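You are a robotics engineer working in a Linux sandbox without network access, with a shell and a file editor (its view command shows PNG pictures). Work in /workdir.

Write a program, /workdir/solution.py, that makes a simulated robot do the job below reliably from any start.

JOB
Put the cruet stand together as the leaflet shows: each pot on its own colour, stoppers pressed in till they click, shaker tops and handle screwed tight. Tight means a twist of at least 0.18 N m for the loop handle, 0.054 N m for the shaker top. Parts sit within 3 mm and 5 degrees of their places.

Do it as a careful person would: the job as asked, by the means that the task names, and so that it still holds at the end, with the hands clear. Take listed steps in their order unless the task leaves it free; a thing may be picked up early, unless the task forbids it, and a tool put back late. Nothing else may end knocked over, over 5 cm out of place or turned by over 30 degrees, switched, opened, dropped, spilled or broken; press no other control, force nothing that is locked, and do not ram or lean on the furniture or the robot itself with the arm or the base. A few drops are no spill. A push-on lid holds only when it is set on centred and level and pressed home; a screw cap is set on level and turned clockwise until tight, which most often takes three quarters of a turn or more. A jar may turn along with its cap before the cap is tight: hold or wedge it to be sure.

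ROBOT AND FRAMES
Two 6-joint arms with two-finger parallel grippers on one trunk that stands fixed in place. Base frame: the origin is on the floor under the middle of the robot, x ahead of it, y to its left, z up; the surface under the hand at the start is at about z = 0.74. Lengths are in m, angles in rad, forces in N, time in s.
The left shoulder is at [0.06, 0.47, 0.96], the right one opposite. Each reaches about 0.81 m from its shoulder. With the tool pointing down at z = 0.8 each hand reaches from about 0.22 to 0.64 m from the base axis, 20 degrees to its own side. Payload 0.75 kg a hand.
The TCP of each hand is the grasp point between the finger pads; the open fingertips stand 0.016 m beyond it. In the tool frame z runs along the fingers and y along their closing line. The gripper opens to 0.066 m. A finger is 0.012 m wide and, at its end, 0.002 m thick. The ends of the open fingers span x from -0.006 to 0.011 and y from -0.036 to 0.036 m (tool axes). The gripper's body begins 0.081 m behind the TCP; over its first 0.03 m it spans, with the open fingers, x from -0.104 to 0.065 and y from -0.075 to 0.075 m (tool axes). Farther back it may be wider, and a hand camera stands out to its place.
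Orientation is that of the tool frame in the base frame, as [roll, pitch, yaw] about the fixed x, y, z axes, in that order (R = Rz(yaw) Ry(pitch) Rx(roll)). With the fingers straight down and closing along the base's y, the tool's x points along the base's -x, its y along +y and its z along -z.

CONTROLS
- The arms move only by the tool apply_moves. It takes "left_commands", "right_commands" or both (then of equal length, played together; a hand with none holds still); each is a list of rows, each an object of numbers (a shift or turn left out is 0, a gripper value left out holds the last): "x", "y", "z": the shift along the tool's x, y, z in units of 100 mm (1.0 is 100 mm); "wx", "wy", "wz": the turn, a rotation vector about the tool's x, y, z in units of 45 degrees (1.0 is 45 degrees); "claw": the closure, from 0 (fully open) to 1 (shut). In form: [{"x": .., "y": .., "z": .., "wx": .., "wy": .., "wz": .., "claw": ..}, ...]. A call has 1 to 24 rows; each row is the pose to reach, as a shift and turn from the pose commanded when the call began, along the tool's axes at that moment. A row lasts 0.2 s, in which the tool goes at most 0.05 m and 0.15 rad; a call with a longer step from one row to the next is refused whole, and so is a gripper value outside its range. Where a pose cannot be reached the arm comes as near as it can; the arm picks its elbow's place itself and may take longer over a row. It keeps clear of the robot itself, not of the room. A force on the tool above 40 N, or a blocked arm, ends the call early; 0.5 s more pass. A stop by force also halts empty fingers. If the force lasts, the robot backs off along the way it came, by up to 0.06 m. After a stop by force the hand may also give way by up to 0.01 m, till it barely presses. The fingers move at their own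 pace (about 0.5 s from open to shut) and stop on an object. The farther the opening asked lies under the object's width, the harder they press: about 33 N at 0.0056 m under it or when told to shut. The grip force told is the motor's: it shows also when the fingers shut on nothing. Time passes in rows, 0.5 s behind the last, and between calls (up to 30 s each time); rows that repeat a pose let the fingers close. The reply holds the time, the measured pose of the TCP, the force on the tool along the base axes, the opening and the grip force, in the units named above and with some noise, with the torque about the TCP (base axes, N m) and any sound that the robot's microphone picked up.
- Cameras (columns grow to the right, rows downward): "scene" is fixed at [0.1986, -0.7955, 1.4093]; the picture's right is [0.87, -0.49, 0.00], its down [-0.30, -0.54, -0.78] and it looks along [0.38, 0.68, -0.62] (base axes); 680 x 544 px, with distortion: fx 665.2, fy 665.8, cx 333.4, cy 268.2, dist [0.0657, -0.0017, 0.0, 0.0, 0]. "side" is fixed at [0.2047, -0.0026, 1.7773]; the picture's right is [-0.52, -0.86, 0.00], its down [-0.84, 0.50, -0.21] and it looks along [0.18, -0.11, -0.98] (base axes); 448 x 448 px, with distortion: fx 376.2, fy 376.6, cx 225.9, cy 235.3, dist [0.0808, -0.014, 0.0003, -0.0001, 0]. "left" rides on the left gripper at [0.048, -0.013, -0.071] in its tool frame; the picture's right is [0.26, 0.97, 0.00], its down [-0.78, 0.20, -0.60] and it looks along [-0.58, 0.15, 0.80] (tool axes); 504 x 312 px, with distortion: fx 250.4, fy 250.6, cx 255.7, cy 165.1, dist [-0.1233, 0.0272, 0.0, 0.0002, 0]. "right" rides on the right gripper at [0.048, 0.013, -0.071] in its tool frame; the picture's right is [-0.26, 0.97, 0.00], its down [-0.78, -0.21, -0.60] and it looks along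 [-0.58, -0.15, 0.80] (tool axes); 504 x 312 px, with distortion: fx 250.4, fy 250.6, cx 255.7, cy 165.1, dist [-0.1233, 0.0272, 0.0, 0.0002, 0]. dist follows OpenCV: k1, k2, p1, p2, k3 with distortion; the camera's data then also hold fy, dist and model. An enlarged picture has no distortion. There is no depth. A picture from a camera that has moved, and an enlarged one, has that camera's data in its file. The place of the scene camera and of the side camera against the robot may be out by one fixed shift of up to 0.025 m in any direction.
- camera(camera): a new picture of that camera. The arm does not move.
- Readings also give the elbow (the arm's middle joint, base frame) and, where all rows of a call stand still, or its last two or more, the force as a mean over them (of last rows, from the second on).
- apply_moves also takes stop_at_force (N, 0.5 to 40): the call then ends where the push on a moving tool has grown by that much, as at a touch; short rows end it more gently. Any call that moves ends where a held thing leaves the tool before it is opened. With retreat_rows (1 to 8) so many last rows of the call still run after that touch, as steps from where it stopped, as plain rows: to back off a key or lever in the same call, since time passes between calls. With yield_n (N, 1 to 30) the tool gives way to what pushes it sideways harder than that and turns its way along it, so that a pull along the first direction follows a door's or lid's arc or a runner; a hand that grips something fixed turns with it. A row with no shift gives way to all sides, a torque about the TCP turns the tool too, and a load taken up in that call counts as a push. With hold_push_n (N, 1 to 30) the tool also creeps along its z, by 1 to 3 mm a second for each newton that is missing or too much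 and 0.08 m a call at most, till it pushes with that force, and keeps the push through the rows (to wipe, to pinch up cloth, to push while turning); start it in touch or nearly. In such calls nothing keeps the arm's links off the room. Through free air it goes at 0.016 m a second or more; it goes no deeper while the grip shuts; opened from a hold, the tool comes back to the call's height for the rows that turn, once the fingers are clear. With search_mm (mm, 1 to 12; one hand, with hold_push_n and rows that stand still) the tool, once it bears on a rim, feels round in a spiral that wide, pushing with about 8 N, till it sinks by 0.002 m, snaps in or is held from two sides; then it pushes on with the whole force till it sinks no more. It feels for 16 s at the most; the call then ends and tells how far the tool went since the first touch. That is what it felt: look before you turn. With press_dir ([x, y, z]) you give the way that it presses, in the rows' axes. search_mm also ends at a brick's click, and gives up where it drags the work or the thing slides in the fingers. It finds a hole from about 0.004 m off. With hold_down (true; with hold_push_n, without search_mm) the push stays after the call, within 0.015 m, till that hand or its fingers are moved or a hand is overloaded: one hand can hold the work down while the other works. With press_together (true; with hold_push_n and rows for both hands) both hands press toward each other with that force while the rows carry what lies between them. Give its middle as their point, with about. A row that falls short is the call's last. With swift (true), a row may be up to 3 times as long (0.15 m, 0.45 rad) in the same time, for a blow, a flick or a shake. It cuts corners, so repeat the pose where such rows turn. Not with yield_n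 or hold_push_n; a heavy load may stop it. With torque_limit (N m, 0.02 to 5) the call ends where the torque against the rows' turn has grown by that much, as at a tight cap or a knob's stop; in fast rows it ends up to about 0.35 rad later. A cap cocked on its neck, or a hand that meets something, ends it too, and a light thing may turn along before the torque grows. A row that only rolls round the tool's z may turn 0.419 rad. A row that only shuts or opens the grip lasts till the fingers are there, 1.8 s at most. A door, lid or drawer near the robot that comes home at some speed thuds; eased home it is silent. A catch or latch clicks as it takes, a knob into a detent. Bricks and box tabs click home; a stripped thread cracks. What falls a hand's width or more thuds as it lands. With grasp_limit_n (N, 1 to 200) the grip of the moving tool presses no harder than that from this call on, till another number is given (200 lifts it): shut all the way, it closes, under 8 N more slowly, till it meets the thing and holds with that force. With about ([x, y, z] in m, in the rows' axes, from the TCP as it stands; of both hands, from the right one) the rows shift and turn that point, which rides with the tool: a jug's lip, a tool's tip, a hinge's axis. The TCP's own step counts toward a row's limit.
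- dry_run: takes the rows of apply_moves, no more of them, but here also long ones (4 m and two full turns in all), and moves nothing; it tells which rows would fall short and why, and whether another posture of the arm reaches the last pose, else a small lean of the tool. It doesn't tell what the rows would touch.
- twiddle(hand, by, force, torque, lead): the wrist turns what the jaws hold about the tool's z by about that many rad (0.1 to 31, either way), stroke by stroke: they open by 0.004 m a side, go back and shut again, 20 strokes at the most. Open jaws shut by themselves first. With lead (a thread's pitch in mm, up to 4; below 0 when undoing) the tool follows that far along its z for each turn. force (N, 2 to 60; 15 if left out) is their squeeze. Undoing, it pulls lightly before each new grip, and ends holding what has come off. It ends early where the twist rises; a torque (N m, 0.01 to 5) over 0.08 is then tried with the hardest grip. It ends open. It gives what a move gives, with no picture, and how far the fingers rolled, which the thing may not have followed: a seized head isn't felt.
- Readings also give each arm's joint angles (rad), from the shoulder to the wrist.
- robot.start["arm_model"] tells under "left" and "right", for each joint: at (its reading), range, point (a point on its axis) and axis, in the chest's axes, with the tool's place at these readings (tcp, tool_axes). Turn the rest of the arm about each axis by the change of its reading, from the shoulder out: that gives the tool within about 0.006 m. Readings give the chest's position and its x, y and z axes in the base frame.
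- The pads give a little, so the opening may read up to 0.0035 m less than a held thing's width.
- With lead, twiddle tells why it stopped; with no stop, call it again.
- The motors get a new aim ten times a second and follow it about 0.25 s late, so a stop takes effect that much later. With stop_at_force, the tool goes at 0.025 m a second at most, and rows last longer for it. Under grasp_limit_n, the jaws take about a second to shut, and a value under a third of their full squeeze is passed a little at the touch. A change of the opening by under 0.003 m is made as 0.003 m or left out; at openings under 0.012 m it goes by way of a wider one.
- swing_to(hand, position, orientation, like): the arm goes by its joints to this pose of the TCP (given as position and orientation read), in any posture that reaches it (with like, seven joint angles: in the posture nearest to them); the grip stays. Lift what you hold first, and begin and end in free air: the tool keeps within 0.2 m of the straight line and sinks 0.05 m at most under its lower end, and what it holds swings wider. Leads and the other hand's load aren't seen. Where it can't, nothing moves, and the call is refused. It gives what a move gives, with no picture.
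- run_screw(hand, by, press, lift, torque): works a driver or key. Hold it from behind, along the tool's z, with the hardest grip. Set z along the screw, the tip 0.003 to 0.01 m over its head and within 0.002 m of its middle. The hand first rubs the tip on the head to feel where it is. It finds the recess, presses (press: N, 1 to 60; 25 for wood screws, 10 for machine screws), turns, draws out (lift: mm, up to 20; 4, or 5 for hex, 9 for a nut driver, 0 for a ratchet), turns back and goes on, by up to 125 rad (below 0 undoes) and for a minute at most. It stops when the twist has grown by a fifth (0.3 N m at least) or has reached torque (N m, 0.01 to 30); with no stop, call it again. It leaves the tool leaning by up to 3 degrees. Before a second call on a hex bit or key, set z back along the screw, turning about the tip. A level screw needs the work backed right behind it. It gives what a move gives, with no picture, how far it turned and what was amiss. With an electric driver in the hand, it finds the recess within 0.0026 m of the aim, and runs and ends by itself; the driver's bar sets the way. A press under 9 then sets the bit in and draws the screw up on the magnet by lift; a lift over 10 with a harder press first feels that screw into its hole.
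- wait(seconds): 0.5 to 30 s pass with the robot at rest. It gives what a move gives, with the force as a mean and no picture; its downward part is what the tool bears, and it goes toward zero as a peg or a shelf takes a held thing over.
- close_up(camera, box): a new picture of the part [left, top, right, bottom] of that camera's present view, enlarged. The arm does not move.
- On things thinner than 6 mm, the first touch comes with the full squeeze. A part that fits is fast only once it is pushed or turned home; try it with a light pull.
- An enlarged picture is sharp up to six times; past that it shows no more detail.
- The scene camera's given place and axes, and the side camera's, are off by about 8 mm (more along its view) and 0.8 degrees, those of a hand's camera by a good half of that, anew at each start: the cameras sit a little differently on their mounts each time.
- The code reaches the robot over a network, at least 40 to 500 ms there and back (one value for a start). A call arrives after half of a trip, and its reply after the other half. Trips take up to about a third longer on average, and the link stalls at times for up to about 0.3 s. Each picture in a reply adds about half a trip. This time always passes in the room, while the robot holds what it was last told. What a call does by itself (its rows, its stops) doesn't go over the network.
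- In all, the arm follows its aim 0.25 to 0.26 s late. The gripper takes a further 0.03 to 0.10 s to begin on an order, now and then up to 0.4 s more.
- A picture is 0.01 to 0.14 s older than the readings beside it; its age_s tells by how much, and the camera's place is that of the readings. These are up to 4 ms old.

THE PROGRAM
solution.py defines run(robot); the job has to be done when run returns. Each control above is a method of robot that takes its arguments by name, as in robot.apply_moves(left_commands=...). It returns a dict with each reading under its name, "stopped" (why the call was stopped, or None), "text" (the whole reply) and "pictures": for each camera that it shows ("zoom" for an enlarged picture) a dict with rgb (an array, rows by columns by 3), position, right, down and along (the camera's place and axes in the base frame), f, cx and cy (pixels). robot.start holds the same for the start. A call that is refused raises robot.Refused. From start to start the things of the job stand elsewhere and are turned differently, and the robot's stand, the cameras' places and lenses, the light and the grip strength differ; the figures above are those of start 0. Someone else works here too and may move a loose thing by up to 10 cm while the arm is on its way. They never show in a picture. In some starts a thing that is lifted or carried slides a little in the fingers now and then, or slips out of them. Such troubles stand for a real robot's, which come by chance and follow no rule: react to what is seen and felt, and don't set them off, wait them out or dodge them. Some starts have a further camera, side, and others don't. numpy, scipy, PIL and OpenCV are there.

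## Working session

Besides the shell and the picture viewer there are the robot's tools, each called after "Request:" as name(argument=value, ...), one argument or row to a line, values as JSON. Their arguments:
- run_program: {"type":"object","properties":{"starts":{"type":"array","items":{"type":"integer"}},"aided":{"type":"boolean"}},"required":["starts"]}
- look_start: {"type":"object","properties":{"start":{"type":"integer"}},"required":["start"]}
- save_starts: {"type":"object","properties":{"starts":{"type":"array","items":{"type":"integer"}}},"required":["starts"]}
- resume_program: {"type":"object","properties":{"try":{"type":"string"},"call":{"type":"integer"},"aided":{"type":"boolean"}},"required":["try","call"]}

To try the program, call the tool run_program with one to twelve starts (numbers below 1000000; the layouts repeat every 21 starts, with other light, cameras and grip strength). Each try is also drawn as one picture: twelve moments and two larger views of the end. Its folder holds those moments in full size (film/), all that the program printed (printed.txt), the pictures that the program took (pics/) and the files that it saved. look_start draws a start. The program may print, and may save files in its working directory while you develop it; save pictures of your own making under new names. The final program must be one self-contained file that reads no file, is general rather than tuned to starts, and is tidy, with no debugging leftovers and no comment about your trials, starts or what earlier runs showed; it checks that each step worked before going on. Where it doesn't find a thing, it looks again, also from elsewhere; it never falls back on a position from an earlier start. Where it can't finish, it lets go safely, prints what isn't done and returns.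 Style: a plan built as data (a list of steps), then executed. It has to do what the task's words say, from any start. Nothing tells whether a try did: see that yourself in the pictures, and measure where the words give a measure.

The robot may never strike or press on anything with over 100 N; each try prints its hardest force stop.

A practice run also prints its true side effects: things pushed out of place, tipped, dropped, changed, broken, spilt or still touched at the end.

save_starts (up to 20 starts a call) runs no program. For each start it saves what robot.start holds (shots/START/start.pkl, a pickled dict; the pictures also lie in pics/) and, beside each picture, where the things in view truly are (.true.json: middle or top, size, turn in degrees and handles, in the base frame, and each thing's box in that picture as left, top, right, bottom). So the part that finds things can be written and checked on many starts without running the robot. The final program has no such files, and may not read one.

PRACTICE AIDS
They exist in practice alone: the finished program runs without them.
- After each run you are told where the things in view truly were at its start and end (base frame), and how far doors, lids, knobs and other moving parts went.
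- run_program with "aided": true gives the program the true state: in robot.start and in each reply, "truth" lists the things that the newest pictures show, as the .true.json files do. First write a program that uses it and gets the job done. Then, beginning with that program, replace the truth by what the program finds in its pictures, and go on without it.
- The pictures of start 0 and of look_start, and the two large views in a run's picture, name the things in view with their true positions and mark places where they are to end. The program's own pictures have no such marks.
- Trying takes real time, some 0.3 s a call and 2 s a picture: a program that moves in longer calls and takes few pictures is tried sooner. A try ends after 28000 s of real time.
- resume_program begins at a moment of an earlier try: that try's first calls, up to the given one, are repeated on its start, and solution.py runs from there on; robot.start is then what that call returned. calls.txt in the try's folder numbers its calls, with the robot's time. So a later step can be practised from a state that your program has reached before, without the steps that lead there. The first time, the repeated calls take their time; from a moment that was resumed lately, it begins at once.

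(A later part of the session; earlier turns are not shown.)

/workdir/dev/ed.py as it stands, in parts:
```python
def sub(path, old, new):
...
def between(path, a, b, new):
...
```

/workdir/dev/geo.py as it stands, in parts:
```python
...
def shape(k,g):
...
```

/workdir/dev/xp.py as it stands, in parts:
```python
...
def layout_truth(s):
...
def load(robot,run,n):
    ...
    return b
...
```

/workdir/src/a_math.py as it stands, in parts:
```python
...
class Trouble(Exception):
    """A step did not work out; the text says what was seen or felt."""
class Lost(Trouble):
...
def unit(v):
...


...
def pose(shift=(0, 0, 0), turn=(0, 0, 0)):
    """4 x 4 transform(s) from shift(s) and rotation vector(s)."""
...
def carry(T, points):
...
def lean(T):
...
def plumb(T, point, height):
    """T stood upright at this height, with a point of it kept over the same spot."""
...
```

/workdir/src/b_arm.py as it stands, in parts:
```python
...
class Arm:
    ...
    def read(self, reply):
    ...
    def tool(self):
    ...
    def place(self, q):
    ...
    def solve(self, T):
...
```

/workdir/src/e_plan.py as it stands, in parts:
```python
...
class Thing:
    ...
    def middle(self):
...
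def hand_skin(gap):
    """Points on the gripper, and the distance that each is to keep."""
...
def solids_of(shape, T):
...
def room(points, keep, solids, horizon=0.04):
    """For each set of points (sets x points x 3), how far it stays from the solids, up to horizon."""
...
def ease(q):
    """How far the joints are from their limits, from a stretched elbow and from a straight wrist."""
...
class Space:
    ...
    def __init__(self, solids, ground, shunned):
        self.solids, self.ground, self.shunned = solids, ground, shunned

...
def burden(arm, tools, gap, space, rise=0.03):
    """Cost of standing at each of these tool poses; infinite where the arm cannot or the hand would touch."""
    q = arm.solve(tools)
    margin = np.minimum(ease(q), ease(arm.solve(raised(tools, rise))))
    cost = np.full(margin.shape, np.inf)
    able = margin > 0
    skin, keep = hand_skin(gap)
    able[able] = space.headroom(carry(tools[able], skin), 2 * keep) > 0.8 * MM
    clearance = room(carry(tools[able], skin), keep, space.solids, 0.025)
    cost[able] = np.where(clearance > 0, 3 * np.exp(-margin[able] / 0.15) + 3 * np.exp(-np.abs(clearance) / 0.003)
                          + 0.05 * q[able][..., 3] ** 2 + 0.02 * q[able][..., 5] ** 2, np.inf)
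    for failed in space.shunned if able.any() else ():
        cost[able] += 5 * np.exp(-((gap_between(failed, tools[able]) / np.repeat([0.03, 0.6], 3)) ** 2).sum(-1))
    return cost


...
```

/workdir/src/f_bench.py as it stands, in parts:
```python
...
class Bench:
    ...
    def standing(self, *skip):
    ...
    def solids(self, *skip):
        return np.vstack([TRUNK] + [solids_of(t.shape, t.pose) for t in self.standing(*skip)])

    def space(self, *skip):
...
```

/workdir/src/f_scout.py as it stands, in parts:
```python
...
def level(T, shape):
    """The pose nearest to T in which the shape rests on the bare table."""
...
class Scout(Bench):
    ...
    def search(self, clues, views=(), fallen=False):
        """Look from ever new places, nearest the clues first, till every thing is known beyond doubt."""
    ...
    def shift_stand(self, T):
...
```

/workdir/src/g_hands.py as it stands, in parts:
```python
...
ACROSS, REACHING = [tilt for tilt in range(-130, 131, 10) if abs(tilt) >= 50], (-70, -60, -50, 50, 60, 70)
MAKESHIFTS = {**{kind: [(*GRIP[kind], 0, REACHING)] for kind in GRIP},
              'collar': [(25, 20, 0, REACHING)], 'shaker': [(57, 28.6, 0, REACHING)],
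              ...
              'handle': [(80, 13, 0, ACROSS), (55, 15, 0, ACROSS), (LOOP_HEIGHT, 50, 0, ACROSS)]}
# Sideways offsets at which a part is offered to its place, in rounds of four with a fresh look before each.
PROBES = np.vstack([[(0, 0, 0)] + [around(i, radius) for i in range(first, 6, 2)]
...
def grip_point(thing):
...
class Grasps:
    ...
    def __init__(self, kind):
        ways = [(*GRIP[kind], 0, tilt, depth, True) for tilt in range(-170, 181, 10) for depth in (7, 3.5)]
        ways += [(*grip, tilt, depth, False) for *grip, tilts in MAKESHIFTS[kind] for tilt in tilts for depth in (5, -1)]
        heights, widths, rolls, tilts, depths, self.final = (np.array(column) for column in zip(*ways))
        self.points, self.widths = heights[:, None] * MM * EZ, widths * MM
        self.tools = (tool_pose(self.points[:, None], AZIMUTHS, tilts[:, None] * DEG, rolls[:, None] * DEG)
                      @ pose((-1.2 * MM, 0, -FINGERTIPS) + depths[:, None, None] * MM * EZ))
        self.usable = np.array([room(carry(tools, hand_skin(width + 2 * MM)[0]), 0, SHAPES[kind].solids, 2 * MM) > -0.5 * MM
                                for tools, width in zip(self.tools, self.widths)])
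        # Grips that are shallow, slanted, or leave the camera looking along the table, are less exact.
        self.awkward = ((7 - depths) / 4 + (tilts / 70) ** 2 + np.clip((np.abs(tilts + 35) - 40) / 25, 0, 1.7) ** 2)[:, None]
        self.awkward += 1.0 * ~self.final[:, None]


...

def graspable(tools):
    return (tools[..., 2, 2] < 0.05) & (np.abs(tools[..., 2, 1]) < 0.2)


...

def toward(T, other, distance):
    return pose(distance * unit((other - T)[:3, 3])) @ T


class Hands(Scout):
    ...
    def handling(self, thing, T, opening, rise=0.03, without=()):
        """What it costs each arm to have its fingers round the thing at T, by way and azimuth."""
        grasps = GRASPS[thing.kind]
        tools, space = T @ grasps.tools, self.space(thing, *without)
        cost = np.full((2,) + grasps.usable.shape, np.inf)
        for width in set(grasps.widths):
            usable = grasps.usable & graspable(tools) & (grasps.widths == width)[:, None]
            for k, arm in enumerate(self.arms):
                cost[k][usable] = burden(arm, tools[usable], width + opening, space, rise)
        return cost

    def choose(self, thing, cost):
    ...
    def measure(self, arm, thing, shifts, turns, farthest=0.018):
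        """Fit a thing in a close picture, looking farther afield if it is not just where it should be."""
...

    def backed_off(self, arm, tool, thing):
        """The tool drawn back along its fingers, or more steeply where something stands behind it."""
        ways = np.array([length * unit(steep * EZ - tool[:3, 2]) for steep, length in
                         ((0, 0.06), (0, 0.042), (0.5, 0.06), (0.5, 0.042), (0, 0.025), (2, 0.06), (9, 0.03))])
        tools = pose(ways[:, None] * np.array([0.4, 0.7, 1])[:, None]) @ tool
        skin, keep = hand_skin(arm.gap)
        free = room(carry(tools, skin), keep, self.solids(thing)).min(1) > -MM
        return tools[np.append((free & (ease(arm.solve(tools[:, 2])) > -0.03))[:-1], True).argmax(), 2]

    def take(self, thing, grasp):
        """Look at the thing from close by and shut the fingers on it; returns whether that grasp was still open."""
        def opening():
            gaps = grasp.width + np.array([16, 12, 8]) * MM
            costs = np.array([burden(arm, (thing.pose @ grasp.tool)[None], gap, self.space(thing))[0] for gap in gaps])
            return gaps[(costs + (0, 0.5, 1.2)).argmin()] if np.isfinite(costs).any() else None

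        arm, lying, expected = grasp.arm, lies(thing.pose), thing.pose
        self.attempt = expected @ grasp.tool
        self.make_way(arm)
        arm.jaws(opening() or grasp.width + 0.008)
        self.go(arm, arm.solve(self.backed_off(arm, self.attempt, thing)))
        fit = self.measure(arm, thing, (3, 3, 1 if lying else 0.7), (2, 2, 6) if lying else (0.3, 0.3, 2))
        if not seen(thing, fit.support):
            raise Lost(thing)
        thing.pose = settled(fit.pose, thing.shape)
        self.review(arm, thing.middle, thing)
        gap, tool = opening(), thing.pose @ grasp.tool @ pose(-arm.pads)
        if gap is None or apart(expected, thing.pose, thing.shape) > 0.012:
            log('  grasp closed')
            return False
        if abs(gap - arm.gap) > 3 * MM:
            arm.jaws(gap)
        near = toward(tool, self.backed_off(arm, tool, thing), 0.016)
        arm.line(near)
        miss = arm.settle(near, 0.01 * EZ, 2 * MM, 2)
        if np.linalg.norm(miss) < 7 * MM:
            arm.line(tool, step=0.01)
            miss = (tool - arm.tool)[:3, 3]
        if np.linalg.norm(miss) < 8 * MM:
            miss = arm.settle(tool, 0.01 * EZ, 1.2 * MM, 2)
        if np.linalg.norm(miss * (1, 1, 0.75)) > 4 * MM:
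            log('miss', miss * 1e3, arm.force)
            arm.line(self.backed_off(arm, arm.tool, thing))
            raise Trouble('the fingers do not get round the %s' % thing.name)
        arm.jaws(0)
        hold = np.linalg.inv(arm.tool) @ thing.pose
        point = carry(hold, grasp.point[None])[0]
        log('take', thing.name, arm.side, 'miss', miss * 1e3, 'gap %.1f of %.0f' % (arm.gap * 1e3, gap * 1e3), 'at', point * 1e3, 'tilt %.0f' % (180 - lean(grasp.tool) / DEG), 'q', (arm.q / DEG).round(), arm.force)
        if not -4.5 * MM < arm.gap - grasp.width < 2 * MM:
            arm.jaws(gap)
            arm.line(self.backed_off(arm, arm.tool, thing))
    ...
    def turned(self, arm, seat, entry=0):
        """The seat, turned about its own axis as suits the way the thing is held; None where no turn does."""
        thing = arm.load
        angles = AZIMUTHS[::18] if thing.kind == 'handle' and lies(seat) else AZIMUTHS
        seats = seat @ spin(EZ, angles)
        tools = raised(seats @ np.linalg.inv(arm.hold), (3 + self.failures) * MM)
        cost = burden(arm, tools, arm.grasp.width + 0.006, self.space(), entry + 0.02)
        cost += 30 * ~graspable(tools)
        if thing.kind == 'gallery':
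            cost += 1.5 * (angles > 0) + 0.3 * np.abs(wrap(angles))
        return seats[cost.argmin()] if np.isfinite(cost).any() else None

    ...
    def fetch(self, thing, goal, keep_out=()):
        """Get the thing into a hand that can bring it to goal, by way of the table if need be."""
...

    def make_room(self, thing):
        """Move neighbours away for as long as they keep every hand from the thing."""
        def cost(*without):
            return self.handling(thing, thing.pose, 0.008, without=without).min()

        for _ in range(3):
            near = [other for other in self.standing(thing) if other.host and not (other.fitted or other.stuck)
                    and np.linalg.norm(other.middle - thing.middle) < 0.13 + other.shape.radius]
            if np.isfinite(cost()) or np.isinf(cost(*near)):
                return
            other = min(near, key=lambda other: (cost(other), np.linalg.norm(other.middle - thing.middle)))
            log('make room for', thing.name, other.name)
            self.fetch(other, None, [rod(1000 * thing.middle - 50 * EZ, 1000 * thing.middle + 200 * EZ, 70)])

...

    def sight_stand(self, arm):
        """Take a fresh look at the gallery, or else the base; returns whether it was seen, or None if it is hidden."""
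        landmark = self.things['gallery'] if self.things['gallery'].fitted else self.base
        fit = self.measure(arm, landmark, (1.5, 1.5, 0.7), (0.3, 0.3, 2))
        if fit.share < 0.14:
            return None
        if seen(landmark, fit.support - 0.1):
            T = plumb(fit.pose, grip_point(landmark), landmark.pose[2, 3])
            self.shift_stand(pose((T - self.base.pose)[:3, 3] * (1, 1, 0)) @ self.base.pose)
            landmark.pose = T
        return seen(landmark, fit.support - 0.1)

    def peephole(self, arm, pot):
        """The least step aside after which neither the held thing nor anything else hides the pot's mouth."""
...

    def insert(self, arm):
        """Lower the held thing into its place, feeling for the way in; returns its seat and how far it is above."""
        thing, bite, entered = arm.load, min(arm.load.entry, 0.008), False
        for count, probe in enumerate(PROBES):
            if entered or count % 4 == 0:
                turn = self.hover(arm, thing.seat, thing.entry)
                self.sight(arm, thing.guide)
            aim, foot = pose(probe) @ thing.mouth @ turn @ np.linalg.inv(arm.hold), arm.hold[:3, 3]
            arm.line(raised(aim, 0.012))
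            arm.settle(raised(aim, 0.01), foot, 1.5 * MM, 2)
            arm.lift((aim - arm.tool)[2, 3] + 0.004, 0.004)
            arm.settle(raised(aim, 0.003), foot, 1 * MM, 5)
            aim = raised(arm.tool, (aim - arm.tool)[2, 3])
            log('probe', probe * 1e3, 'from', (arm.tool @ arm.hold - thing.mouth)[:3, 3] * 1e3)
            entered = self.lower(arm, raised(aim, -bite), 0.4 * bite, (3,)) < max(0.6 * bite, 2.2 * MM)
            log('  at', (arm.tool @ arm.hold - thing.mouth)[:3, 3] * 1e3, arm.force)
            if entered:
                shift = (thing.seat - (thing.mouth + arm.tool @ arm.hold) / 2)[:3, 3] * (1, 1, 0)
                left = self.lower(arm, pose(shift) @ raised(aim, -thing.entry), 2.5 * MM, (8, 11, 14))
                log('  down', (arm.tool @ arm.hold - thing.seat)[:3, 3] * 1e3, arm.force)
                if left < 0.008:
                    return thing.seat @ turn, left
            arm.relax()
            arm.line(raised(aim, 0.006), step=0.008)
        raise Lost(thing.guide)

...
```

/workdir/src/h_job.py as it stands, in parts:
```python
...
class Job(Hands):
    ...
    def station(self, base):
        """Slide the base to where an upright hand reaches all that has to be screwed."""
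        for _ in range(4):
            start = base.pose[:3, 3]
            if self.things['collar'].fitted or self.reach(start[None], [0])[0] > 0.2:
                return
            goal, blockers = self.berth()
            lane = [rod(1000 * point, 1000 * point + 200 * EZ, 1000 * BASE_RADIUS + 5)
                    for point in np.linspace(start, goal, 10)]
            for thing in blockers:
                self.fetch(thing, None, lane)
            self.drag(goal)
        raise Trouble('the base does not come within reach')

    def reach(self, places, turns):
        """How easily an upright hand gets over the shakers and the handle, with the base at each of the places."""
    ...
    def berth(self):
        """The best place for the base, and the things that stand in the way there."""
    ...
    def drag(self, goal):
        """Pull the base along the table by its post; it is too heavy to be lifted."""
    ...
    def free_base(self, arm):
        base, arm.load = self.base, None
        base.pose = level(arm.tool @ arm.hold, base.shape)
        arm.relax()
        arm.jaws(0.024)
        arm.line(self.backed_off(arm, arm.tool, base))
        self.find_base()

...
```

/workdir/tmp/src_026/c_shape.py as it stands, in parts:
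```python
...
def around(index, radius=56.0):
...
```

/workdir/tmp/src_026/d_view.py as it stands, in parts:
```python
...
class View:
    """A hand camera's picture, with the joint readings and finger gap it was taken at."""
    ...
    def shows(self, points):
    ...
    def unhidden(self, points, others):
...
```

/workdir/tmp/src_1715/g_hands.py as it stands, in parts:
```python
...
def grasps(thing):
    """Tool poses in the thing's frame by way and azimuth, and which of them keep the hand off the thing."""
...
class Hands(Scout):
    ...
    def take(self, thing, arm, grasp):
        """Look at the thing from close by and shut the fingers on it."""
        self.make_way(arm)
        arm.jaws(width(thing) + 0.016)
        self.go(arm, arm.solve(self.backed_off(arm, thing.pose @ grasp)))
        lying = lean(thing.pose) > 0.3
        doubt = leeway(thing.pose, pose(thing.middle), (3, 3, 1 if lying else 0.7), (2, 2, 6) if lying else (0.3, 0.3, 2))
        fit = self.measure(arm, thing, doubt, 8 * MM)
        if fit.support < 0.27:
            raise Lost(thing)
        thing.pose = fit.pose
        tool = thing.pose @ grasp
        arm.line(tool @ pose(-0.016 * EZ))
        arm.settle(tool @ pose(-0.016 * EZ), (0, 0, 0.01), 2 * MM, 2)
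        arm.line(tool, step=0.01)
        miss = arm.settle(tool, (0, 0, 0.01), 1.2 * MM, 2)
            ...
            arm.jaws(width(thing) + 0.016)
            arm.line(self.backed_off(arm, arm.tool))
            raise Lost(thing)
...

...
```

View /workdir/tmp/m.png

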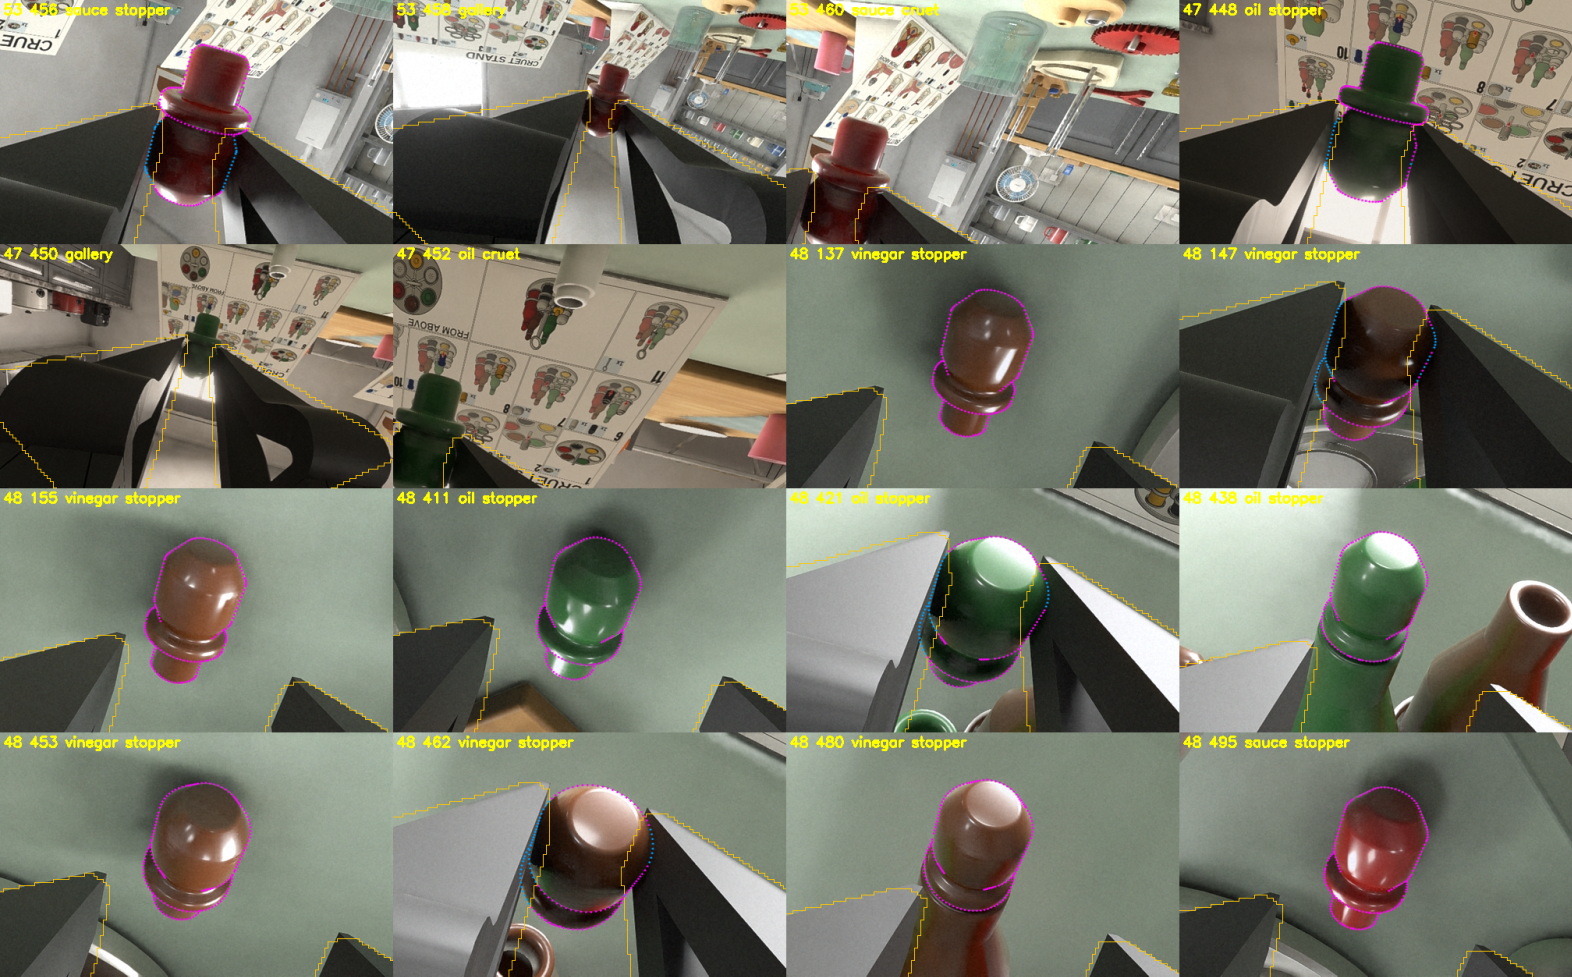

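```bash
cd /workdir && cat dev/det2.py dev/sv.py dev/show.py; grep -h "handle" tmp/det_*.txt | cut -c1-150 | head -50
```

```text
from sv import *; import xp,time; from f_scout import *
class Offline(Scout):
    """replays the dataset's calibration pictures"""
    def go(self,arm,q): self.now=self.cal[arm.side].pop(0); arm.reading=self.now[0].reading
    def park(self,arm): pass
    def wide(self,arm): return self.now[0].refresh()
    def photo(self,arm,*a): return self.now[1].refresh()
def detect(s,pick=(0,1,3)):
    rig,D,truth=survey(s,False); views=[vs[i] for vs in D['survey'] for i in pick]
    b=Offline(type('R',(),dict(start=rec.unpack(rec.read(RUNS[s])[0][2])))); b.arms=rig.arms; b.forget()
    b.cal={h:[vs for vs in D['cal'] if vs[0].arm.side==h] for h in SHOULDER}
    T=b.spot_base(views[::3]); log('spot',(T-xp.tpose(xp.layout_truth(s)['base']))[:3,3]*1e3)
    views+=b.calibrate(T); b.identify([v.refresh() for v in views]); b.adjust(views); log('missing',[t.name for t in b.missing()]); b.identify(views); return b,views,truth
def report(b,tr):
    out=[]; E=[]
    for n,t in b.things.items():
        x=tr.get(n.replace('second','first'))
        if t.pose is None: out.append(n+' NONE'); continue
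        if not x: continue
        e=(t.middle-x['centre'])*1e3; a=abs(lean(t.pose)/DEG-x['tilt'])
        if t.kind=='handle': a=np.arccos(xp.lying(x,t.kind)[:3,2]@t.pose[:3,2])/DEG
        if t.kind=='base': a=abs(gap_between(xp.tpose(x),t.pose)[5]/DEG)
        if t.kind=='top': e=min(((b.things[k].middle-x['centre'])*1e3 for k in ('first top','second top') if b.things[k].pose is not None),key=np.linalg.norm)
        E.append(e); e=np.linalg.norm(e)
        if e>4 or a>6 or getattr(t,'sup',1)<.43: out.append('%s %.0fmm %.0fd m%.2f'%(n,e,a,getattr(t,'sup',1)))
    return 'bias',np.median(E,0).round(1),'mad %.1f'%np.median(np.linalg.norm(E-np.median(E,0),axis=1)),out
if __name__=='__main__':
  for s in map(int,sys.argv[1:]):
    f=open(f'tmp/det_{s}.txt','w'); LOG[:]=[lambda *a:print(*a,file=f,flush=True)]
    t0=time.time()
    try: b,views,truth=detect(s)
    except Trouble as e: print(s,e); continue
    pickle.dump({n:(t.pose,None) for n,t in b.things.items()},open(f'tmp/det_{s}.pkl','wb'))
    print(s,'%.0fs'%(time.time()-t0),*report(b,xp.layout_truth(s)),flush=True)
from dv import *
import pickle
CAL={}
for f in 'ab': CAL.update(pickle.load(open(f'/workdir/tmp/C_{f}.pkl','rb')))
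def survey(s,calibrated=True):
    rig,D,truth=dataset(s)
    if calibrated:
        for a in rig.arms: a.errors=CAL[s][0][a.side]
    for vs in D['survey']+D['cal']:
        for v in vs: v.refresh()
    return rig,D,truth
if __name__=='__main__':
    rig,D,truth=survey(int(sys.argv[1]))
    mont([draw(vs[0],[]) for vs in D['survey']],4,'tmp/m.png',scale=.75)
"""show.py S name... : crops of the best survey views with found outlines"""
from sv import *; import xp; from f_scout import *
def crop(v,shape,T,items,size=300,pad=1.25):
    c=carry(T,shape.middle[None]); r=max(shape.radius*pad,.03)/v.pixel(c[0]); u=v.project(c)[0]; k=size/(2*r)
    M=np.array([[k,0,size/2-k*u[0]],[0,k,size/2-k*u[1]]]); im=cv2.warpAffine(v.rgb[:,:,::-1].copy(),M,(size,size),flags=cv2.INTER_CUBIC)
    for sh,P in items:
        for p in v.project(carry(P,v.outline(sh,P)[0]))@M[:,:2].T+M[:,2]: cv2.circle(im,tuple(int(round(a*8)) for a in p),5,(255,0,255),-1,cv2.LINE_AA,3)
    return im
def best(views,shape,T,n=1):
    m=[v.merit(carry(T,shape.skin)).mean() for v in views]; return [views[k] for k in np.argsort(m)[::-1][:n]]
if __name__=='__main__':
    ims=[];lab=[]
    for s in map(int,sys.argv[1].split(',')):
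        rig,D,truth=survey(s); views=[vs[i] for vs in D['survey'] for i in (0,1,3)]; P=pickle.load(open(f'tmp/det_{s}.pkl','rb'))
        for n,k,c in KIT:
            if any(a in n for a in sys.argv[2].split(',')) and P[n][0] is not None:
                for v in best(views,SHAPES[k],P[n][0],int(sys.argv[3])): ims.append(crop(v,SHAPES[k],P[n][0],[(SHAPES[k],P[n][0])],int(sys.argv[4]))); lab.append('%d %s'%(s,n))
    mont(ims,1500//int(sys.argv[4]),'tmp/m.png',lab)
  found handle 0.43 [306.29 -57.72 747.74] 92
  found handle 0.49 [355.52 115.3  749.34] 89
  found handle 0.52 [315.   265.37 748.71] 93
  found handle 0.45 [392.23 345.51 748.53] 95
  found handle 0.42 [319.65 207.8  754.78] 97
  found handle 0.41 [351.19  41.73 748.3 ] 93
  found handle 0.38 [438.16 313.61 758.72] 94
  found handle 0.57 [442.2  168.54 754.68] 96
  found handle 0.42 [300.27 111.43 747.68] 93
  found handle 0.43 [391.68 161.93 754.9 ] 99
  found handle 0.43 [328.86 291.9  749.86] 93
  found handle 0.42 [346.2  392.34 751.93] 86
  found handle 0.47 [446.86  91.97 747.9 ] 93
  found handle 0.55 [489.74 283.31 747.57] 95
  found handle 0.53 [346.18  97.09 754.  ] 98
  found handle 0.47 [333.48  25.79 756.75] 88
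  found handle 0.47 [298.29 354.28 748.55] 94
missing ['handle']
  found handle 0.47 [338.13 182.14 750.28] 90
  found handle 0.43 [393.3  238.03 756.96] 98
  found handle 0.45 [407.75 -31.47 748.35] 94
  found handle 0.40 [413.79 188.67 756.22] 94
```

```bash
cd /workdir && sed -n 1,60p dev/xp.py | cut -c1-220; python3 - <<'E'
import json
d=json.load(open('/workdir/shots/20/pics/000_scene.true.json')) if 1 else 0
print([x for x in (d if isinstance(d,list) else d['things']) if 'handle' in x['name']])
E
```

```text
"""dev harness: truth-initialised bench"""
import sys,os; sys.path[:0]=['/workdir/src','/workdir/dev']
from f_bench import *; from rec import Rec
import pickle,time
np.set_printoptions(precision=2,suppress=True,linewidth=220)
START=int(os.getcwd().split('start')[-1]) if 'start' in os.getcwd() else -1
NAMES={'cruet base':'base','spacer collar':'collar','ring gallery':'gallery','mustard crock':'crock','mustard liner':'liner','mustard lid':'lid','loop handle':'handle','shaker top':'first top'}
_log=None
def log(*a):
    global _log
    _log=_log or open('log.txt','a'); print(*a,file=_log,flush=True)
def layout_truth(s):
    import dv,rec
    L=rec.read(dv.RUNS[21+s%21]); truth={}
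    for l in L:
        for t in l[2].get('truth',[]): truth[NAMES.get(t['name'],t['name'])]=t
    return truth
KINDS={n:k for n,k,c in KIT}
def tpose(t): return pose([*t['centre'][:2],TABLE],[0,0,(t['yaw']+90)*DEG])
def calibrate(b,T0):
    spot=Spot(T0,[.05,.05,.0003,.002,.002,.2]); sh=SHAPES['base']; views=[]; base=T0[:3,3]+[0,0,.017]
    for a in b.arms:
        a.line(raised(a.tool,max(0,1.02-a.tool[2,3])),.04); a.follow(station(a,*PARKED))
    for a in b.arms:
        Q,cost=b.viewpoints(a,base,.3,4000); T=a.place(Q); Q=Q[(T[:,2,3]>.9)&(T[:,0,3]<base[0]-.03)&(np.abs(Q[:,3])<1.4)]
        pick=[int(Q[:,5].argmax())]
        while len(pick)<6: pick.append(int(np.linalg.norm((Q[:,None]-Q[pick])*[3,1,1,1.5,1.5,1],axis=2).min(1).argmax()))
        up=lambda q:q-[0,.25,0,0,0,0]
        for k,i in enumerate(sorted(pick,key=lambda i:Q[i,5]*(1 if a.side=='left' else -1))):
            a.follow([up(a.q),up(Q[i]),Q[i]],rest=1); k=min(k,3)
            v=b.photo(a,carry(spot.pose,sh.skin),(.04,.025,.012,.008)[k]); views.append(v)
            spread=np.repeat([[.02,.06],[.012,.04],[.006,.02],[.004,.012]][k],3)
            ray=np.linalg.inv(spot.pose)[:3,:3]@unit(spot.pose[:3,3]-v.eye)
            c=slide(v,sh,[spot.pose@pose(turn=ray*x) for x in ((-.07,0,.07) if k<2 else (0,))],np.diag((spread*[1,1,1,.01,.01,.01])**2),.04)
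            C=np.diag(spread**2); f=Fit(v,sh,c[0][1],C,reach=5*MM); f=Fit(v,sh,f.pose,C,prior=c[0][1]); b.rig.add(spot,f); b.rig.solve()
        a.follow([up(a.q),station(a,*PARKED)])
    for it in range(2):
        b.rig.sights=[]
        for v in views:
            f=Fit(v.refresh(),sh,spot.pose,np.diag(np.repeat([.004,.012],3)**2),reach=2*MM); b.rig.add(spot,f)
        b.rig.solve()
    log('cal misfit',b.rig.misfit,'err',(spot.pose-T0)[:3,3]*1e3); b.base.pose=spot.pose
def truth_bench(robot):
    r=Rec(robot); b=Bench(r); tr=layout_truth(START); b.truth=tr
    calibrate(b,tpose(tr['base']))
    for n,t in tr.items():
        if n in b.things and n!='base' and t['tilt']==0: b.things[n].pose=tpose(t)
    return b
import g_hands; from g_hands import *
def log(*a):
    global _log
    _log=_log or open('log.txt','a'); print('[%d %.0f]'%(REC[0].n,REC[0].clock) if REC else '',*a,file=_log,flush=True)
REC=[]; LOG.append(log) if START>=0 else None
def save(b,tag):
    r=b.robot; b.robot=None
    for a in b.arms: a.robot=None
    shapes={t.name:t.shape for t in b.things.values()}
    for t in b.things.values(): t.shape=None
    pickle.dump(b,open(f'state_{r.n}.pkl','wb')); b.robot=r; log('STATE',tag)
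    for a in b.arms: a.robot=r
[{'name': 'loop handle', 'centre': [0.414, 0.189, 0.751], 'size': [0.052, 0.024, 0.143], 'yaw': -2.0, 'tilt': 91, 'foot_top_z': [0.731, 0.771], 'box': [276, 257, 309, 306]}]
```

```bash
cd /workdir && grep -n "def lying" -A6 dev/xp.py | cut -c1-220; cat > tmp/t10.py <<'E'
import sys; sys.path[:0]=['/workdir/src','/workdir/dev']
import xp,pickle; from f_scout import *
from scipy.optimize import linprog
np.set_printoptions(precision=1,suppress=True,linewidth=220)
def heights(points,R,erode=1.0):
    x,y,_=carry(np.linalg.inv(R),points).T/MM
    h=np.where((np.abs(x)<99.8-erode)&(np.abs(y)<25.8-erode),9.5,0)
    for cx,r,top in ((-24,10.9,22),(26,10.9,22),(76,10.9,22),(-76.2,3.8,29.5)):
        h=np.where(np.hypot(x-cx,y)<r-erode,top,h)
    return TABLE+h*MM
def rested(T,shape,R,com):
    for _ in range(2):
        P=carry(T,shape.points); c=carry(T,com[None])[0]; d=P-c
        A=np.c_[np.ones(len(P)),d[:,1],-d[:,0]]
        r=linprog([1,0,0],A_ub=-A,b_ub=P[:,2]-heights(P,R),bounds=[(None,None),(-.6,.6),(-.6,.6)])
        dz,a,b=r.x
        T=pose(c+dz*EZ,(a,b,0))@pose(-c)@T
    return T
import time
for s in range(21,42):
    tr=xp.layout_truth(s)['handle']; P=pickle.load(open(f'tmp/det_{s}.pkl','rb')); T=P['handle'][0]; R=P['rest'][0]; sh=SHAPES['handle']
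    if T is None: print(s,'none',tr); continue
    t0=time.time(); L=level(T,sh); Q=rested(L,sh,R,np.array([0,0,.062]))
    f=lambda T:'z %.1f lean %.0f roll %.0f'%(carry(T,sh.middle[None])[0,2]*1e3,lean(T)/DEG,np.arcsin(T[2,1])/DEG)
    print(s,'truth z %.0f tilt %d'%(tr['centre'][2]*1e3,tr['tilt']),'| est',f(T),'| rested',f(Q),'| xy err',(carry(T,sh.middle[None])[0]-tr['centre'])[:2]*1e3,'%.2fs'%(time.time()-t0))
E
OMP_NUM_THREADS=1 python3 tmp/t10.py
```

```text
78:def lying(t,kind):
79-    mid={'stopper':17.5,'handle':71}[kind]
80-    return pose(t['centre'])@spin(EZ,(t['yaw']-90)*DEG)@spin(EY,t['tilt']*DEG)@pose((0,0,-mid*MM))
81-def said(a): return [x for x in a.reply['text'].split('\n') if not x.startswith(('left','right','chest','clock','stopped'))]
82-def hover(b,arm,seat,entry,host):
83-    thing=arm.load; width=GRIP[thing.kind][1]*MM; turns=spin(EZ,AZIMUTHS)
84-    cost=burden(arm,seat@turns@np.linalg.inv(arm.hold),width+.006,b.solids()); seat=seat@turns[cost.argmin()]
21 truth z 747 tilt 92 | est z 747.5 lean 92 roll 1 | rested z 748.1 lean 94 roll 0 | xy err [-0.23  2.16] 0.03s
22 truth z 750 tilt 91 | est z 750.9 lean 93 roll 20 | rested z 750.4 lean 92 roll 14 | xy err [-1.62  0.02] 0.03s
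23 truth z 748 tilt 93 | est z 748.5 lean 93 roll 1 | rested z 748.1 lean 94 roll -0 | xy err [-1.19 -0.26] 0.03s
24 truth z 748 tilt 93 | est z 747.9 lean 92 roll -0 | rested z 748.1 lean 94 roll 0 | xy err [-1.77 -1.29] 0.03s
25 truth z 753 tilt 98 | est z 752.8 lean 97 roll -0 | rested z 752.8 lean 98 roll 0 | xy err [1.43 1.54] 0.03s
26 truth z 748 tilt 93 | est z 747.9 lean 93 roll 0 | rested z 748.1 lean 94 roll 0 | xy err [0.76 0.49] 0.03s
27 truth z 756 tilt 95 | est z 757.2 lean 95 roll 18 | rested z 756.6 lean 91 roll -4 | xy err [-0.96  0.82] 0.03s
28 truth z 753 tilt 97 | est z 752.7 lean 97 roll 0 | rested z 752.3 lean 97 roll 1 | xy err [-0.6   0.91] 0.03s
29 truth z 747 tilt 92 | est z 747.4 lean 92 roll -1 | rested z 748.1 lean 94 roll -0 | xy err [-1.81  0.53] 0.03s
30 truth z 755 tilt 100 | est z 754.5 lean 99 roll 4 | rested z 755.0 lean 98 roll 8 | xy err [1.48 1.45] 0.03s
31 truth z 748 tilt 93 | est z 750.4 lean 91 roll 4 | rested z 748.1 lean 94 roll -0 | xy err [-0.56  0.17] 0.03s
32 truth z 753 tilt 89 | est z 750.0 lean 89 roll -4 | rested z 752.9 lean 89 roll -1 | xy err [-0.52  0.86] 0.03s
33 truth z 748 tilt 93 | est z 747.8 lean 93 roll 0 | rested z 748.1 lean 94 roll 0 | xy err [0.26 1.99] 0.03s
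34 truth z 748 tilt 93 | est z 747.6 lean 95 roll 1 | rested z 748.1 lean 94 roll 0 | xy err [0.66 1.08] 0.04s
35 truth z 753 tilt 98 | est z 753.7 lean 97 roll -1 | rested z 752.7 lean 97 roll -0 | xy err [-0.24  1.21] 0.03s
36 truth z 756 tilt 87 | est z 755.3 lean 87 roll -1 | rested z 755.4 lean 87 roll 17 | xy err [-0.73 -0.13] 0.03s
37 truth z 748 tilt 93 | est z 748.3 lean 94 roll -1 | rested z 748.1 lean 94 roll -0 | xy err [-0.1   0.71] 0.03s
38 truth z 752 tilt 90 | est z 750.3 lean 90 roll -29 | rested z 751.5 lean 91 roll -20 | xy err [-0.87  0.14] 0.03s
39 truth z 753 tilt 98 | est z 754.6 lean 98 roll 2 | rested z 753.2 lean 98 roll -0 | xy err [-1.77  0.83] 0.04s
40 truth z 748 tilt 93 | est z 747.9 lean 93 roll -0 | rested z 748.1 lean 94 roll -0 | xy err [0.18 0.2 ] 0.04s
41 truth z 751 tilt 91 | est z 757.0 lean 96 roll -20 | rested z 750.8 lean 91 roll -16 | xy err [-0.13  0.88] 0.03s
```

```bash
cd /workdir && python3 - <<'E'
import re,glob,collections
import numpy as np
for f in sorted(glob.glob('runs/027_*/log.txt')):
    L=open(f).read().split('\n'); step=None; out=[]
    for i,l in enumerate(L):
        if '==' in l: step=l.split('== ')[1]
        if ' probe [0. 0. 0.]' in l:
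            k=i-1; ms=[]
            while 'in_hand' not in L[k]:
                m=re.search(r'measure (.*) sup (\S+) share (\S+) P? ?\[(.*?)\]',L[k])
                if m: v=[float(x) for x in m[4].split()]; ms.insert(0,'%s %s/%s d%.1f'%(m[1].split()[-1][:3],m[2][1:],m[3][1:],np.hypot(*v[:2])))
                m=re.search(r'peephole \[(.*?)\] (\S+) from (\S+)',L[k])
                if m: ms.insert(0,'pe%.0f'%np.linalg.norm([float(x) for x in m[1].split()]))
                k-=1
            n=0;k=i
            while k<len(L) and '==' not in L[k] and ' down ' not in L[k]: n+=' probe ' in L[k]; k+=1
            out.append('%s:%s%s'%(step.split()[-1][:5],' '.join(ms),' N=%d'%n if n>1 else ''))
    print(f[5:16],' | '.join(out))
E
```

```text
027_start47 colla:bas .74/.53 d0.3 | galle:bas .66/.51 d0.9 | cruet:gal .64/.41 d1.6 | cruet:gal .71/.15 d0.9 | cruet:gal .72/.28 d1.6 | stopp:gal .60/.29 d3.2 pe0 cru .81/.50 d2.6 | stopp:gal .65/.30 d0.9 pe0 cru .77/.53 d2.0 | stopp:gal .62/.29 d1.4 pe0 cru .73/.50 d2.3 | shake:gal .67/.32 d1.6 | shake:gal .59/.44 d1.8 | top:gal .66/.45 d1.3 pe40 sha .80/.93 d0.5 | top:gal .71/.29 d1.0 pe20 sha .66/.85 d1.0 | crock:gal .64/.40 d0.6 | liner:gal .64/.45 d0.9 pe0 cro .82/.68 d0.3 | lid:gal .70/.37 d0.4 pe20 lin .80/.88 d0.6 | handl:gal .69/.14 d1.9
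027_start48 colla:bas .74/.63 d2.1 | galle:bas .66/.53 d1.7 N=2 | cruet:gal .58/.34 d1.3 | cruet:gal .60/.32 d0.6 | cruet:gal .65/.29 d0.3 | stopp:gal .61/.29 d0.9 pe20 cru .76/.69 d1.1 | stopp:gal .66/.28 d0.7 pe20 cru .80/.66 d0.8 | stopp:gal .69/.13 d0.5 pe20 cru .76/.78 d0.8 | shake:gal .60/.53 d0.4 | shake:gal .64/.49 d1.0 | top:gal .61/.28 d0.4 pe40 sha .71/.66 d0.9 | top:gal .60/.49 d2.1 pe0 sha .71/.68 d0.1 | crock:gal .60/.47 d2.3 | liner:gal .63/.31 d0.7 pe40 cro .85/.61 d1.3 | lid:gal .60/.40 d0.5 pe40 lin .77/.76 d0.4 | handl:gal .72/.12 d1.0
027_start51 
027_start53 colla:bas .79/.60 d1.0 | galle:bas .61/.49 d0.7 | cruet:gal .70/.17 d0.7 | cruet:gal .87/.08 d2.6 | cruet:gal .68/.48 d1.1 | stopp:gal .63/.04 d15.9 pe20 cru .79/.68 d1.2 | stopp:gal .78/.15 d2.8 pe20 cru .77/.64 d4.4 | stopp:gal .68/.04 d0.7 pe0 cru .85/.42 d1.1 | shake:gal .65/.33 d1.7 | shake:gal .66/.44 d1.2 | top:gal .61/.32 d1.4 pe20 sha .85/.85 d1.5 | top:gal .65/.45 d0.5 pe20 sha .71/.88 d2.0 | crock:gal .65/.39 d1.3 | liner:gal .62/.48 d0.4 pe20 cro .82/.83 d0.4 | lid:gal .64/.41 d1.0 pe40 lin .84/.59 d0.5 | handl:gal .66/.16 d0.4
027_start66 colla:bas .71/.58 d1.1 N=3 | galle:bas .59/.40 d2.7 | cruet:gal .71/.33 d1.6 | cruet:gal .68/.39 d1.1 | cruet:gal .68/.47 d0.5 | stopp:gal .69/.30 d1.3 pe20 cru .85/.89 d1.1 | stopp:gal .71/.42 d0.6 pe20 cru .81/.70 d0.1 | stopp:gal .60/.23 d0.8 pe0 cru .81/.59 d0.4 | shake:gal .61/.47 d0.5 | shake:gal .66/.33 d0.6 | top:gal .62/.33 d2.0 pe0 sha .79/.71 d1.1 | top:gal .66/.29 d0.8 pe20 sha .73/.75 d1.0 | crock:gal .63/.32 d0.6 | liner:gal .70/.33 d0.7 pe32 cro .84/.79 d0.4 | lid:gal .65/.43 d1.4 pe20 lin .80/.84 d1.4 | handl:gal .69/.18 d1.7 N=4
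027_start83 colla:bas .72/.64 d1.2 N=2 | galle:bas .75/.36 d1.4 | cruet:gal .68/.22 d1.0 | cruet:gal .66/.38 d0.4 | cruet:gal .66/.62 d0.7 | stopp:gal .56/.32 d2.4 pe20 cru .80/.87 d0.7 | stopp:gal .61/.26 d2.1 pe20 cru .80/.78 d1.3 | stopp:gal .61/.16 d1.6 pe20 cru .72/.69 d1.0 | shake:gal .63/.36 d1.7 | shake:gal .69/.30 d1.3 | top:gal .61/.52 d0.2 pe0 sha .67/.79 d0.3 | top:gal .62/.29 d1.4 pe0 sha .77/.75 d0.2 | crock:gal .69/.35 d1.8 | liner:gal .69/.31 d0.4 pe20 cro .84/.86 d0.4 | lid:gal .68/.29 d0.1 pe20 lin .83/.94 d0.1
```

```bash
cd /workdir && cp -r src tmp/src_027 && cat dev/ed.py && cat > tmp/e2.py <<'E'
import sys; sys.path.insert(0,'/workdir/dev'); from ed import *
# --- trunk: only part of the space; room to draw back
sub(F,"""        return np.vstack([TRUNK] + [solids_of(t.shape, t.pose) for t in self.standing(*skip)])
""","""        return np.vstack([np.zeros((0, 10))] + [solids_of(t.shape, t.pose) for t in self.standing(*skip)])
""")
sub(E,"self.solids, self.ground, self.shunned = solids, ground, shunned","self.solids, self.ground, self.shunned = np.vstack([TRUNK, solids]), ground, shunned")
sub(E,"""    clearance = room(carry(tools[able], skin), keep, space.solids, 0.025)
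""","""    able[able] = room(carry(tools[able], BODY_SKIN - 0.03 * EZ), 0.008, TRUNK[None]) > 0
    clearance = room(carry(tools[able], skin), keep, space.solids, 0.025)
""")
between(G,"    def backed_off(self","    def take(self",'''    def backed_off(self, arm, tool):
        """The tool drawn back along its fingers, or more steeply where something stands behind it."""
        ways = np.array([length * unit(steep * EZ - tool[:3, 2]) for steep, length in
                         ((0, 0.06), (0, 0.042), (0.5, 0.06), (0.5, 0.042), (0, 0.025), (2, 0.06), (9, 0.03))])
        tools = pose(ways[:, None] * np.array([0.2, 0.4, 0.7, 1])[:, None]) @ tool
        skin, keep = hand_skin(arm.gap)
        clearance = room(carry(tools, skin), keep, self.solids()).min(1)
        clearance -= 0.1 * (room(carry(tools[:, -1], skin), keep, TRUNK[None]) < 0)
        clearance -= 0.1 * (ease(arm.solve(tools[:, -1])) < -0.03)
        return tools[(clearance >= min(-MM, clearance.max())).argmax(), -1]

''')
s=open(G).read().replace('self.attempt, thing)))','self.attempt)))').replace('backed_off(arm, tool, thing)','backed_off(arm, tool)').replace('backed_off(arm, arm.tool, thing)','backed_off(arm, arm.tool)'); open(G,'w').write(s)
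sub(H,'backed_off(arm, arm.tool, base)','backed_off(arm, arm.tool)')
# --- sight
between(G,"    def sight_stand(self","    def insert(self",'''    def peephole(self, arm, landmark, points, enough):
        """The least step aside after which neither the held thing nor anything else hides too many of the points."""
        load, others = arm.load.shape, self.others(None, landmark)
        steps = MM * np.array([(0, 0, 0)] + [np.add(around(i, radius), (0, 0, lift)) for i in range(6) for radius, lift in
                                             ((20, 0), (20, 25), (40, 0), (40, 25), (60, 10), (60, -45))])
        tools, merits = pose(steps) @ arm.tool, -4 * np.linalg.norm(steps, axis=1)
        free = np.isfinite(burden(arm, tools, arm.gap, self.space(), 0))
        free &= room(carry(tools @ arm.hold, load.skin), 0, self.solids()) > 0.01
        for k in np.flatnonzero(free | ~steps.any(1)):
            lens = View(arm.first_picture, arm, arm.solve(tools[k]) - arm.offset)
            shown = lens.shows(points) & lens.unhidden(points, others + [(load, tools[k] @ arm.hold)])
            merits[k] += 0.8 * min(1, shown.mean() / enough)
        log('peephole', steps[merits.argmax()] * 1e3, '%.2f from %.2f' % (merits.max(), merits[0]))
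        return steps[merits.argmax()]

    def sight(self, arm, guide):
        """Take a fresh look at what the held thing is to go onto, if this hand's camera can get it in view."""
        stand = self.things['gallery'] if self.things['gallery'].fitted else self.base
        if guide.kind in ('base', 'gallery'):
            landmark, points, enough, farthest = stand, stand.skin, 0.33, 0.018
        else:
            mouth = guide.skin[:, 2] > guide.skin[:, 2].max() - 0.008
            landmark, points, enough, farthest = guide, guide.skin[mouth], 0.8, 0.006
        start, step = arm.q, self.peephole(arm, landmark, points, enough)
        if step.any():
            self.go(arm, arm.solve(pose(step) @ arm.tool))
        fit = self.measure(arm, landmark, (1.5, 1.5, 0.7), (0.3, 0.3, 2) if landmark is stand else 1, farthest)
        if fit.share > 0.2:
            if fit.support < 0.42:
                raise Lost(landmark)
            T = plumb(fit.pose, grip_point(landmark), landmark.pose[2, 3])
            if landmark is stand:
                self.shift_stand(pose((T - self.base.pose)[:3, 3] * (1, 1, 0)) @ self.base.pose)
            landmark.pose = T
        if step.any():
            self.go(arm, start)

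''')
# --- slanted grips
sub(G,'''def graspable(tools):
    return (tools[..., 2, 2] < 0.05) & (np.abs(tools[..., 2, 1]) < 0.2)
''','''def skew(tools):
    """What it costs that the fingers do not shut on a level line; infinite where they are far off it or point up."""
    slope = np.abs(tools[..., 2, 1])
    return np.where((tools[..., 2, 2] < 0.05) & (slope < 0.62), (slope > 0.2) * (5 + 10 * slope ** 2), np.inf)
''')
sub(G,"usable = grasps.usable & graspable(tools) & (grasps.widths == width)[:, None]","usable = grasps.usable & np.isfinite(skew(tools)) & (grasps.widths == width)[:, None]")
sub(G,"""width + opening, space, rise)
        return cost
""","""width + opening, space, rise)
        return cost + skew(tools)
""")
sub(G,"cost += 30 * ~graspable(tools)","cost += np.minimum(skew(tools), 30)")
between(G,"MAKESHIFTS = ","# Sideways offsets",'''ENDWISE = {kind: [(length / 2, length, roll, [90]) for roll in (90, -90)]
           for kind, length in (('collar', 30), ('stopper', 35), ('crock', 52), ('liner', 51), ('top', 20), ('lid', 27))}
MAKESHIFTS = {'base': [], 'gallery': [(*GRIP['gallery'], 0, REACHING)], 'top': [(*GRIP['top'], 0, ACROSS)],
              'collar': [(25, 20, 0, REACHING), (12, 20, 0, ACROSS)],
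              'cruet': [(*GRIP['cruet'], 0, REACHING), (60, 42, 0, ACROSS), (25, 42, 0, ACROSS)],
              'stopper': [(*GRIP['stopper'], 0, ACROSS), (13, 21, 0, ACROSS)],
              'shaker': [(57, 28.6, 0, REACHING), (35, 36, 0, ACROSS), (12, 36, 0, ACROSS)],
              'crock': [(*GRIP['crock'], 0, REACHING), (30, 36, 0, ACROSS), (10, 36, 0, ACROSS)],
              'liner': [(*GRIP['liner'], 0, REACHING), (28, 28.2, 0, ACROSS), (10, 28.2, 0, ACROSS)],
              'lid': [(*GRIP['lid'], 0, REACHING), (7.6, 36.2, 0, range(-170, 181, 10))],
              'handle': [(*GRIP['handle'], 0, ACROSS), (55, 15, 0, ACROSS), (LOOP_HEIGHT, 50, 0, ACROSS)]}
''')
sub(G,"""        ways += [(*grip, tilt, depth, False) for *grip, tilts in MAKESHIFTS[kind] for tilt in tilts for depth in (5, -1)]
""","""        ways += [(*grip, tilt, depth, False) for *grip, tilts in MAKESHIFTS[kind] + ENDWISE.get(kind, [])
                 for tilt in tilts for depth in (5, 0.5)]
""")
# --- make room, station
sub(G,"def make_room(self, thing):","def make_room(self, thing, keep_out=()):")
sub(G,"[rod(1000 * thing.middle - 50 * EZ, 1000 * thing.middle + 200 * EZ, 70)])","[*keep_out, pillar(thing.middle, 0.07)])")
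sub(G,"def toward(T, other, distance):",'''def pillar(place, radius):
    return rod((*(1000 * place[:2]), 0), (*(1000 * place[:2]), 1000), 1000 * radius)


def toward(T, other, distance):''')
between(H,"        for _ in range(4):\n            start = base.pose","        raise Trouble('the base does not come",'''        for _ in range(16):
            start = base.pose[:3, 3]
            if self.things['collar'].fitted or self.reach(start[None], [0])[0] > 0.2:
                return
            goal, blockers = self.berth()
            if blockers:
                lane = [pillar(place, BASE_RADIUS + 0.005) for place in np.linspace(start, goal, 10)]
                self.make_room(blockers[0], lane)
                self.fetch(blockers[0], None, lane)
            else:
                self.drag(goal)
''')
E
python3 tmp/e2.py; grep -n "graspable\|TRUNK\|settled\|level(" src/*.py
```

```text
def sub(path, old, new):
    s=open(path).read(); assert s.count(old)==1,(path,old,s.count(old)); open(path,'w').write(s.replace(old,new))
def between(path, a, b, new):
    s=open(path).read(); assert s.count(a)==1,(path,a,s.count(a)); i=s.index(a); j=s.index(b,i) if b else len(s); open(path,'w').write(s[:i]+new+s[j:])
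A,B,C,D,E,F,S,G,H=('/workdir/src/%s.py'%n for n in 'a_math b_arm c_shape d_view e_plan f_bench f_scout g_hands h_job'.split())
src/e_plan.py:44:TRUNK = rod((0, 0, 0), (0, 0, 1500), 150)
src/e_plan.py:86:        self.solids, self.ground, self.shunned = np.vstack([TRUNK, solids]), ground, shunned
src/e_plan.py:100:    able[able] = room(carry(tools[able], BODY_SKIN - 0.03 * EZ), 0.008, TRUNK[None]) > 0
src/f_scout.py:17:def level(T, shape):
src/f_scout.py:132:                T, shape = level(thing.pose, thing.shape), seen_as(thing, thing.pose)
src/f_scout.py:144:            thing.pose = spots[thing].pose if thing in spots else self.examine(views, thing, level(thing.pose, thing.shape))[0]
src/f_scout.py:234:        self.shift_stand(level(T, base.shape))
src/g_hands.py:73:def settled(T, shape):
src/g_hands.py:75:    flat = level(T, shape)
src/g_hands.py:204:        clearance -= 0.1 * (room(carry(tools[:, -1], skin), keep, TRUNK[None]) < 0)
src/g_hands.py:223:        thing.pose = settled(fit.pose, thing.shape)
src/g_hands.py:321:        thing.pose = settled(fit.pose, thing.shape)
src/h_job.py:121:        base.pose = level(arm.tool @ arm.hold, base.shape)
```

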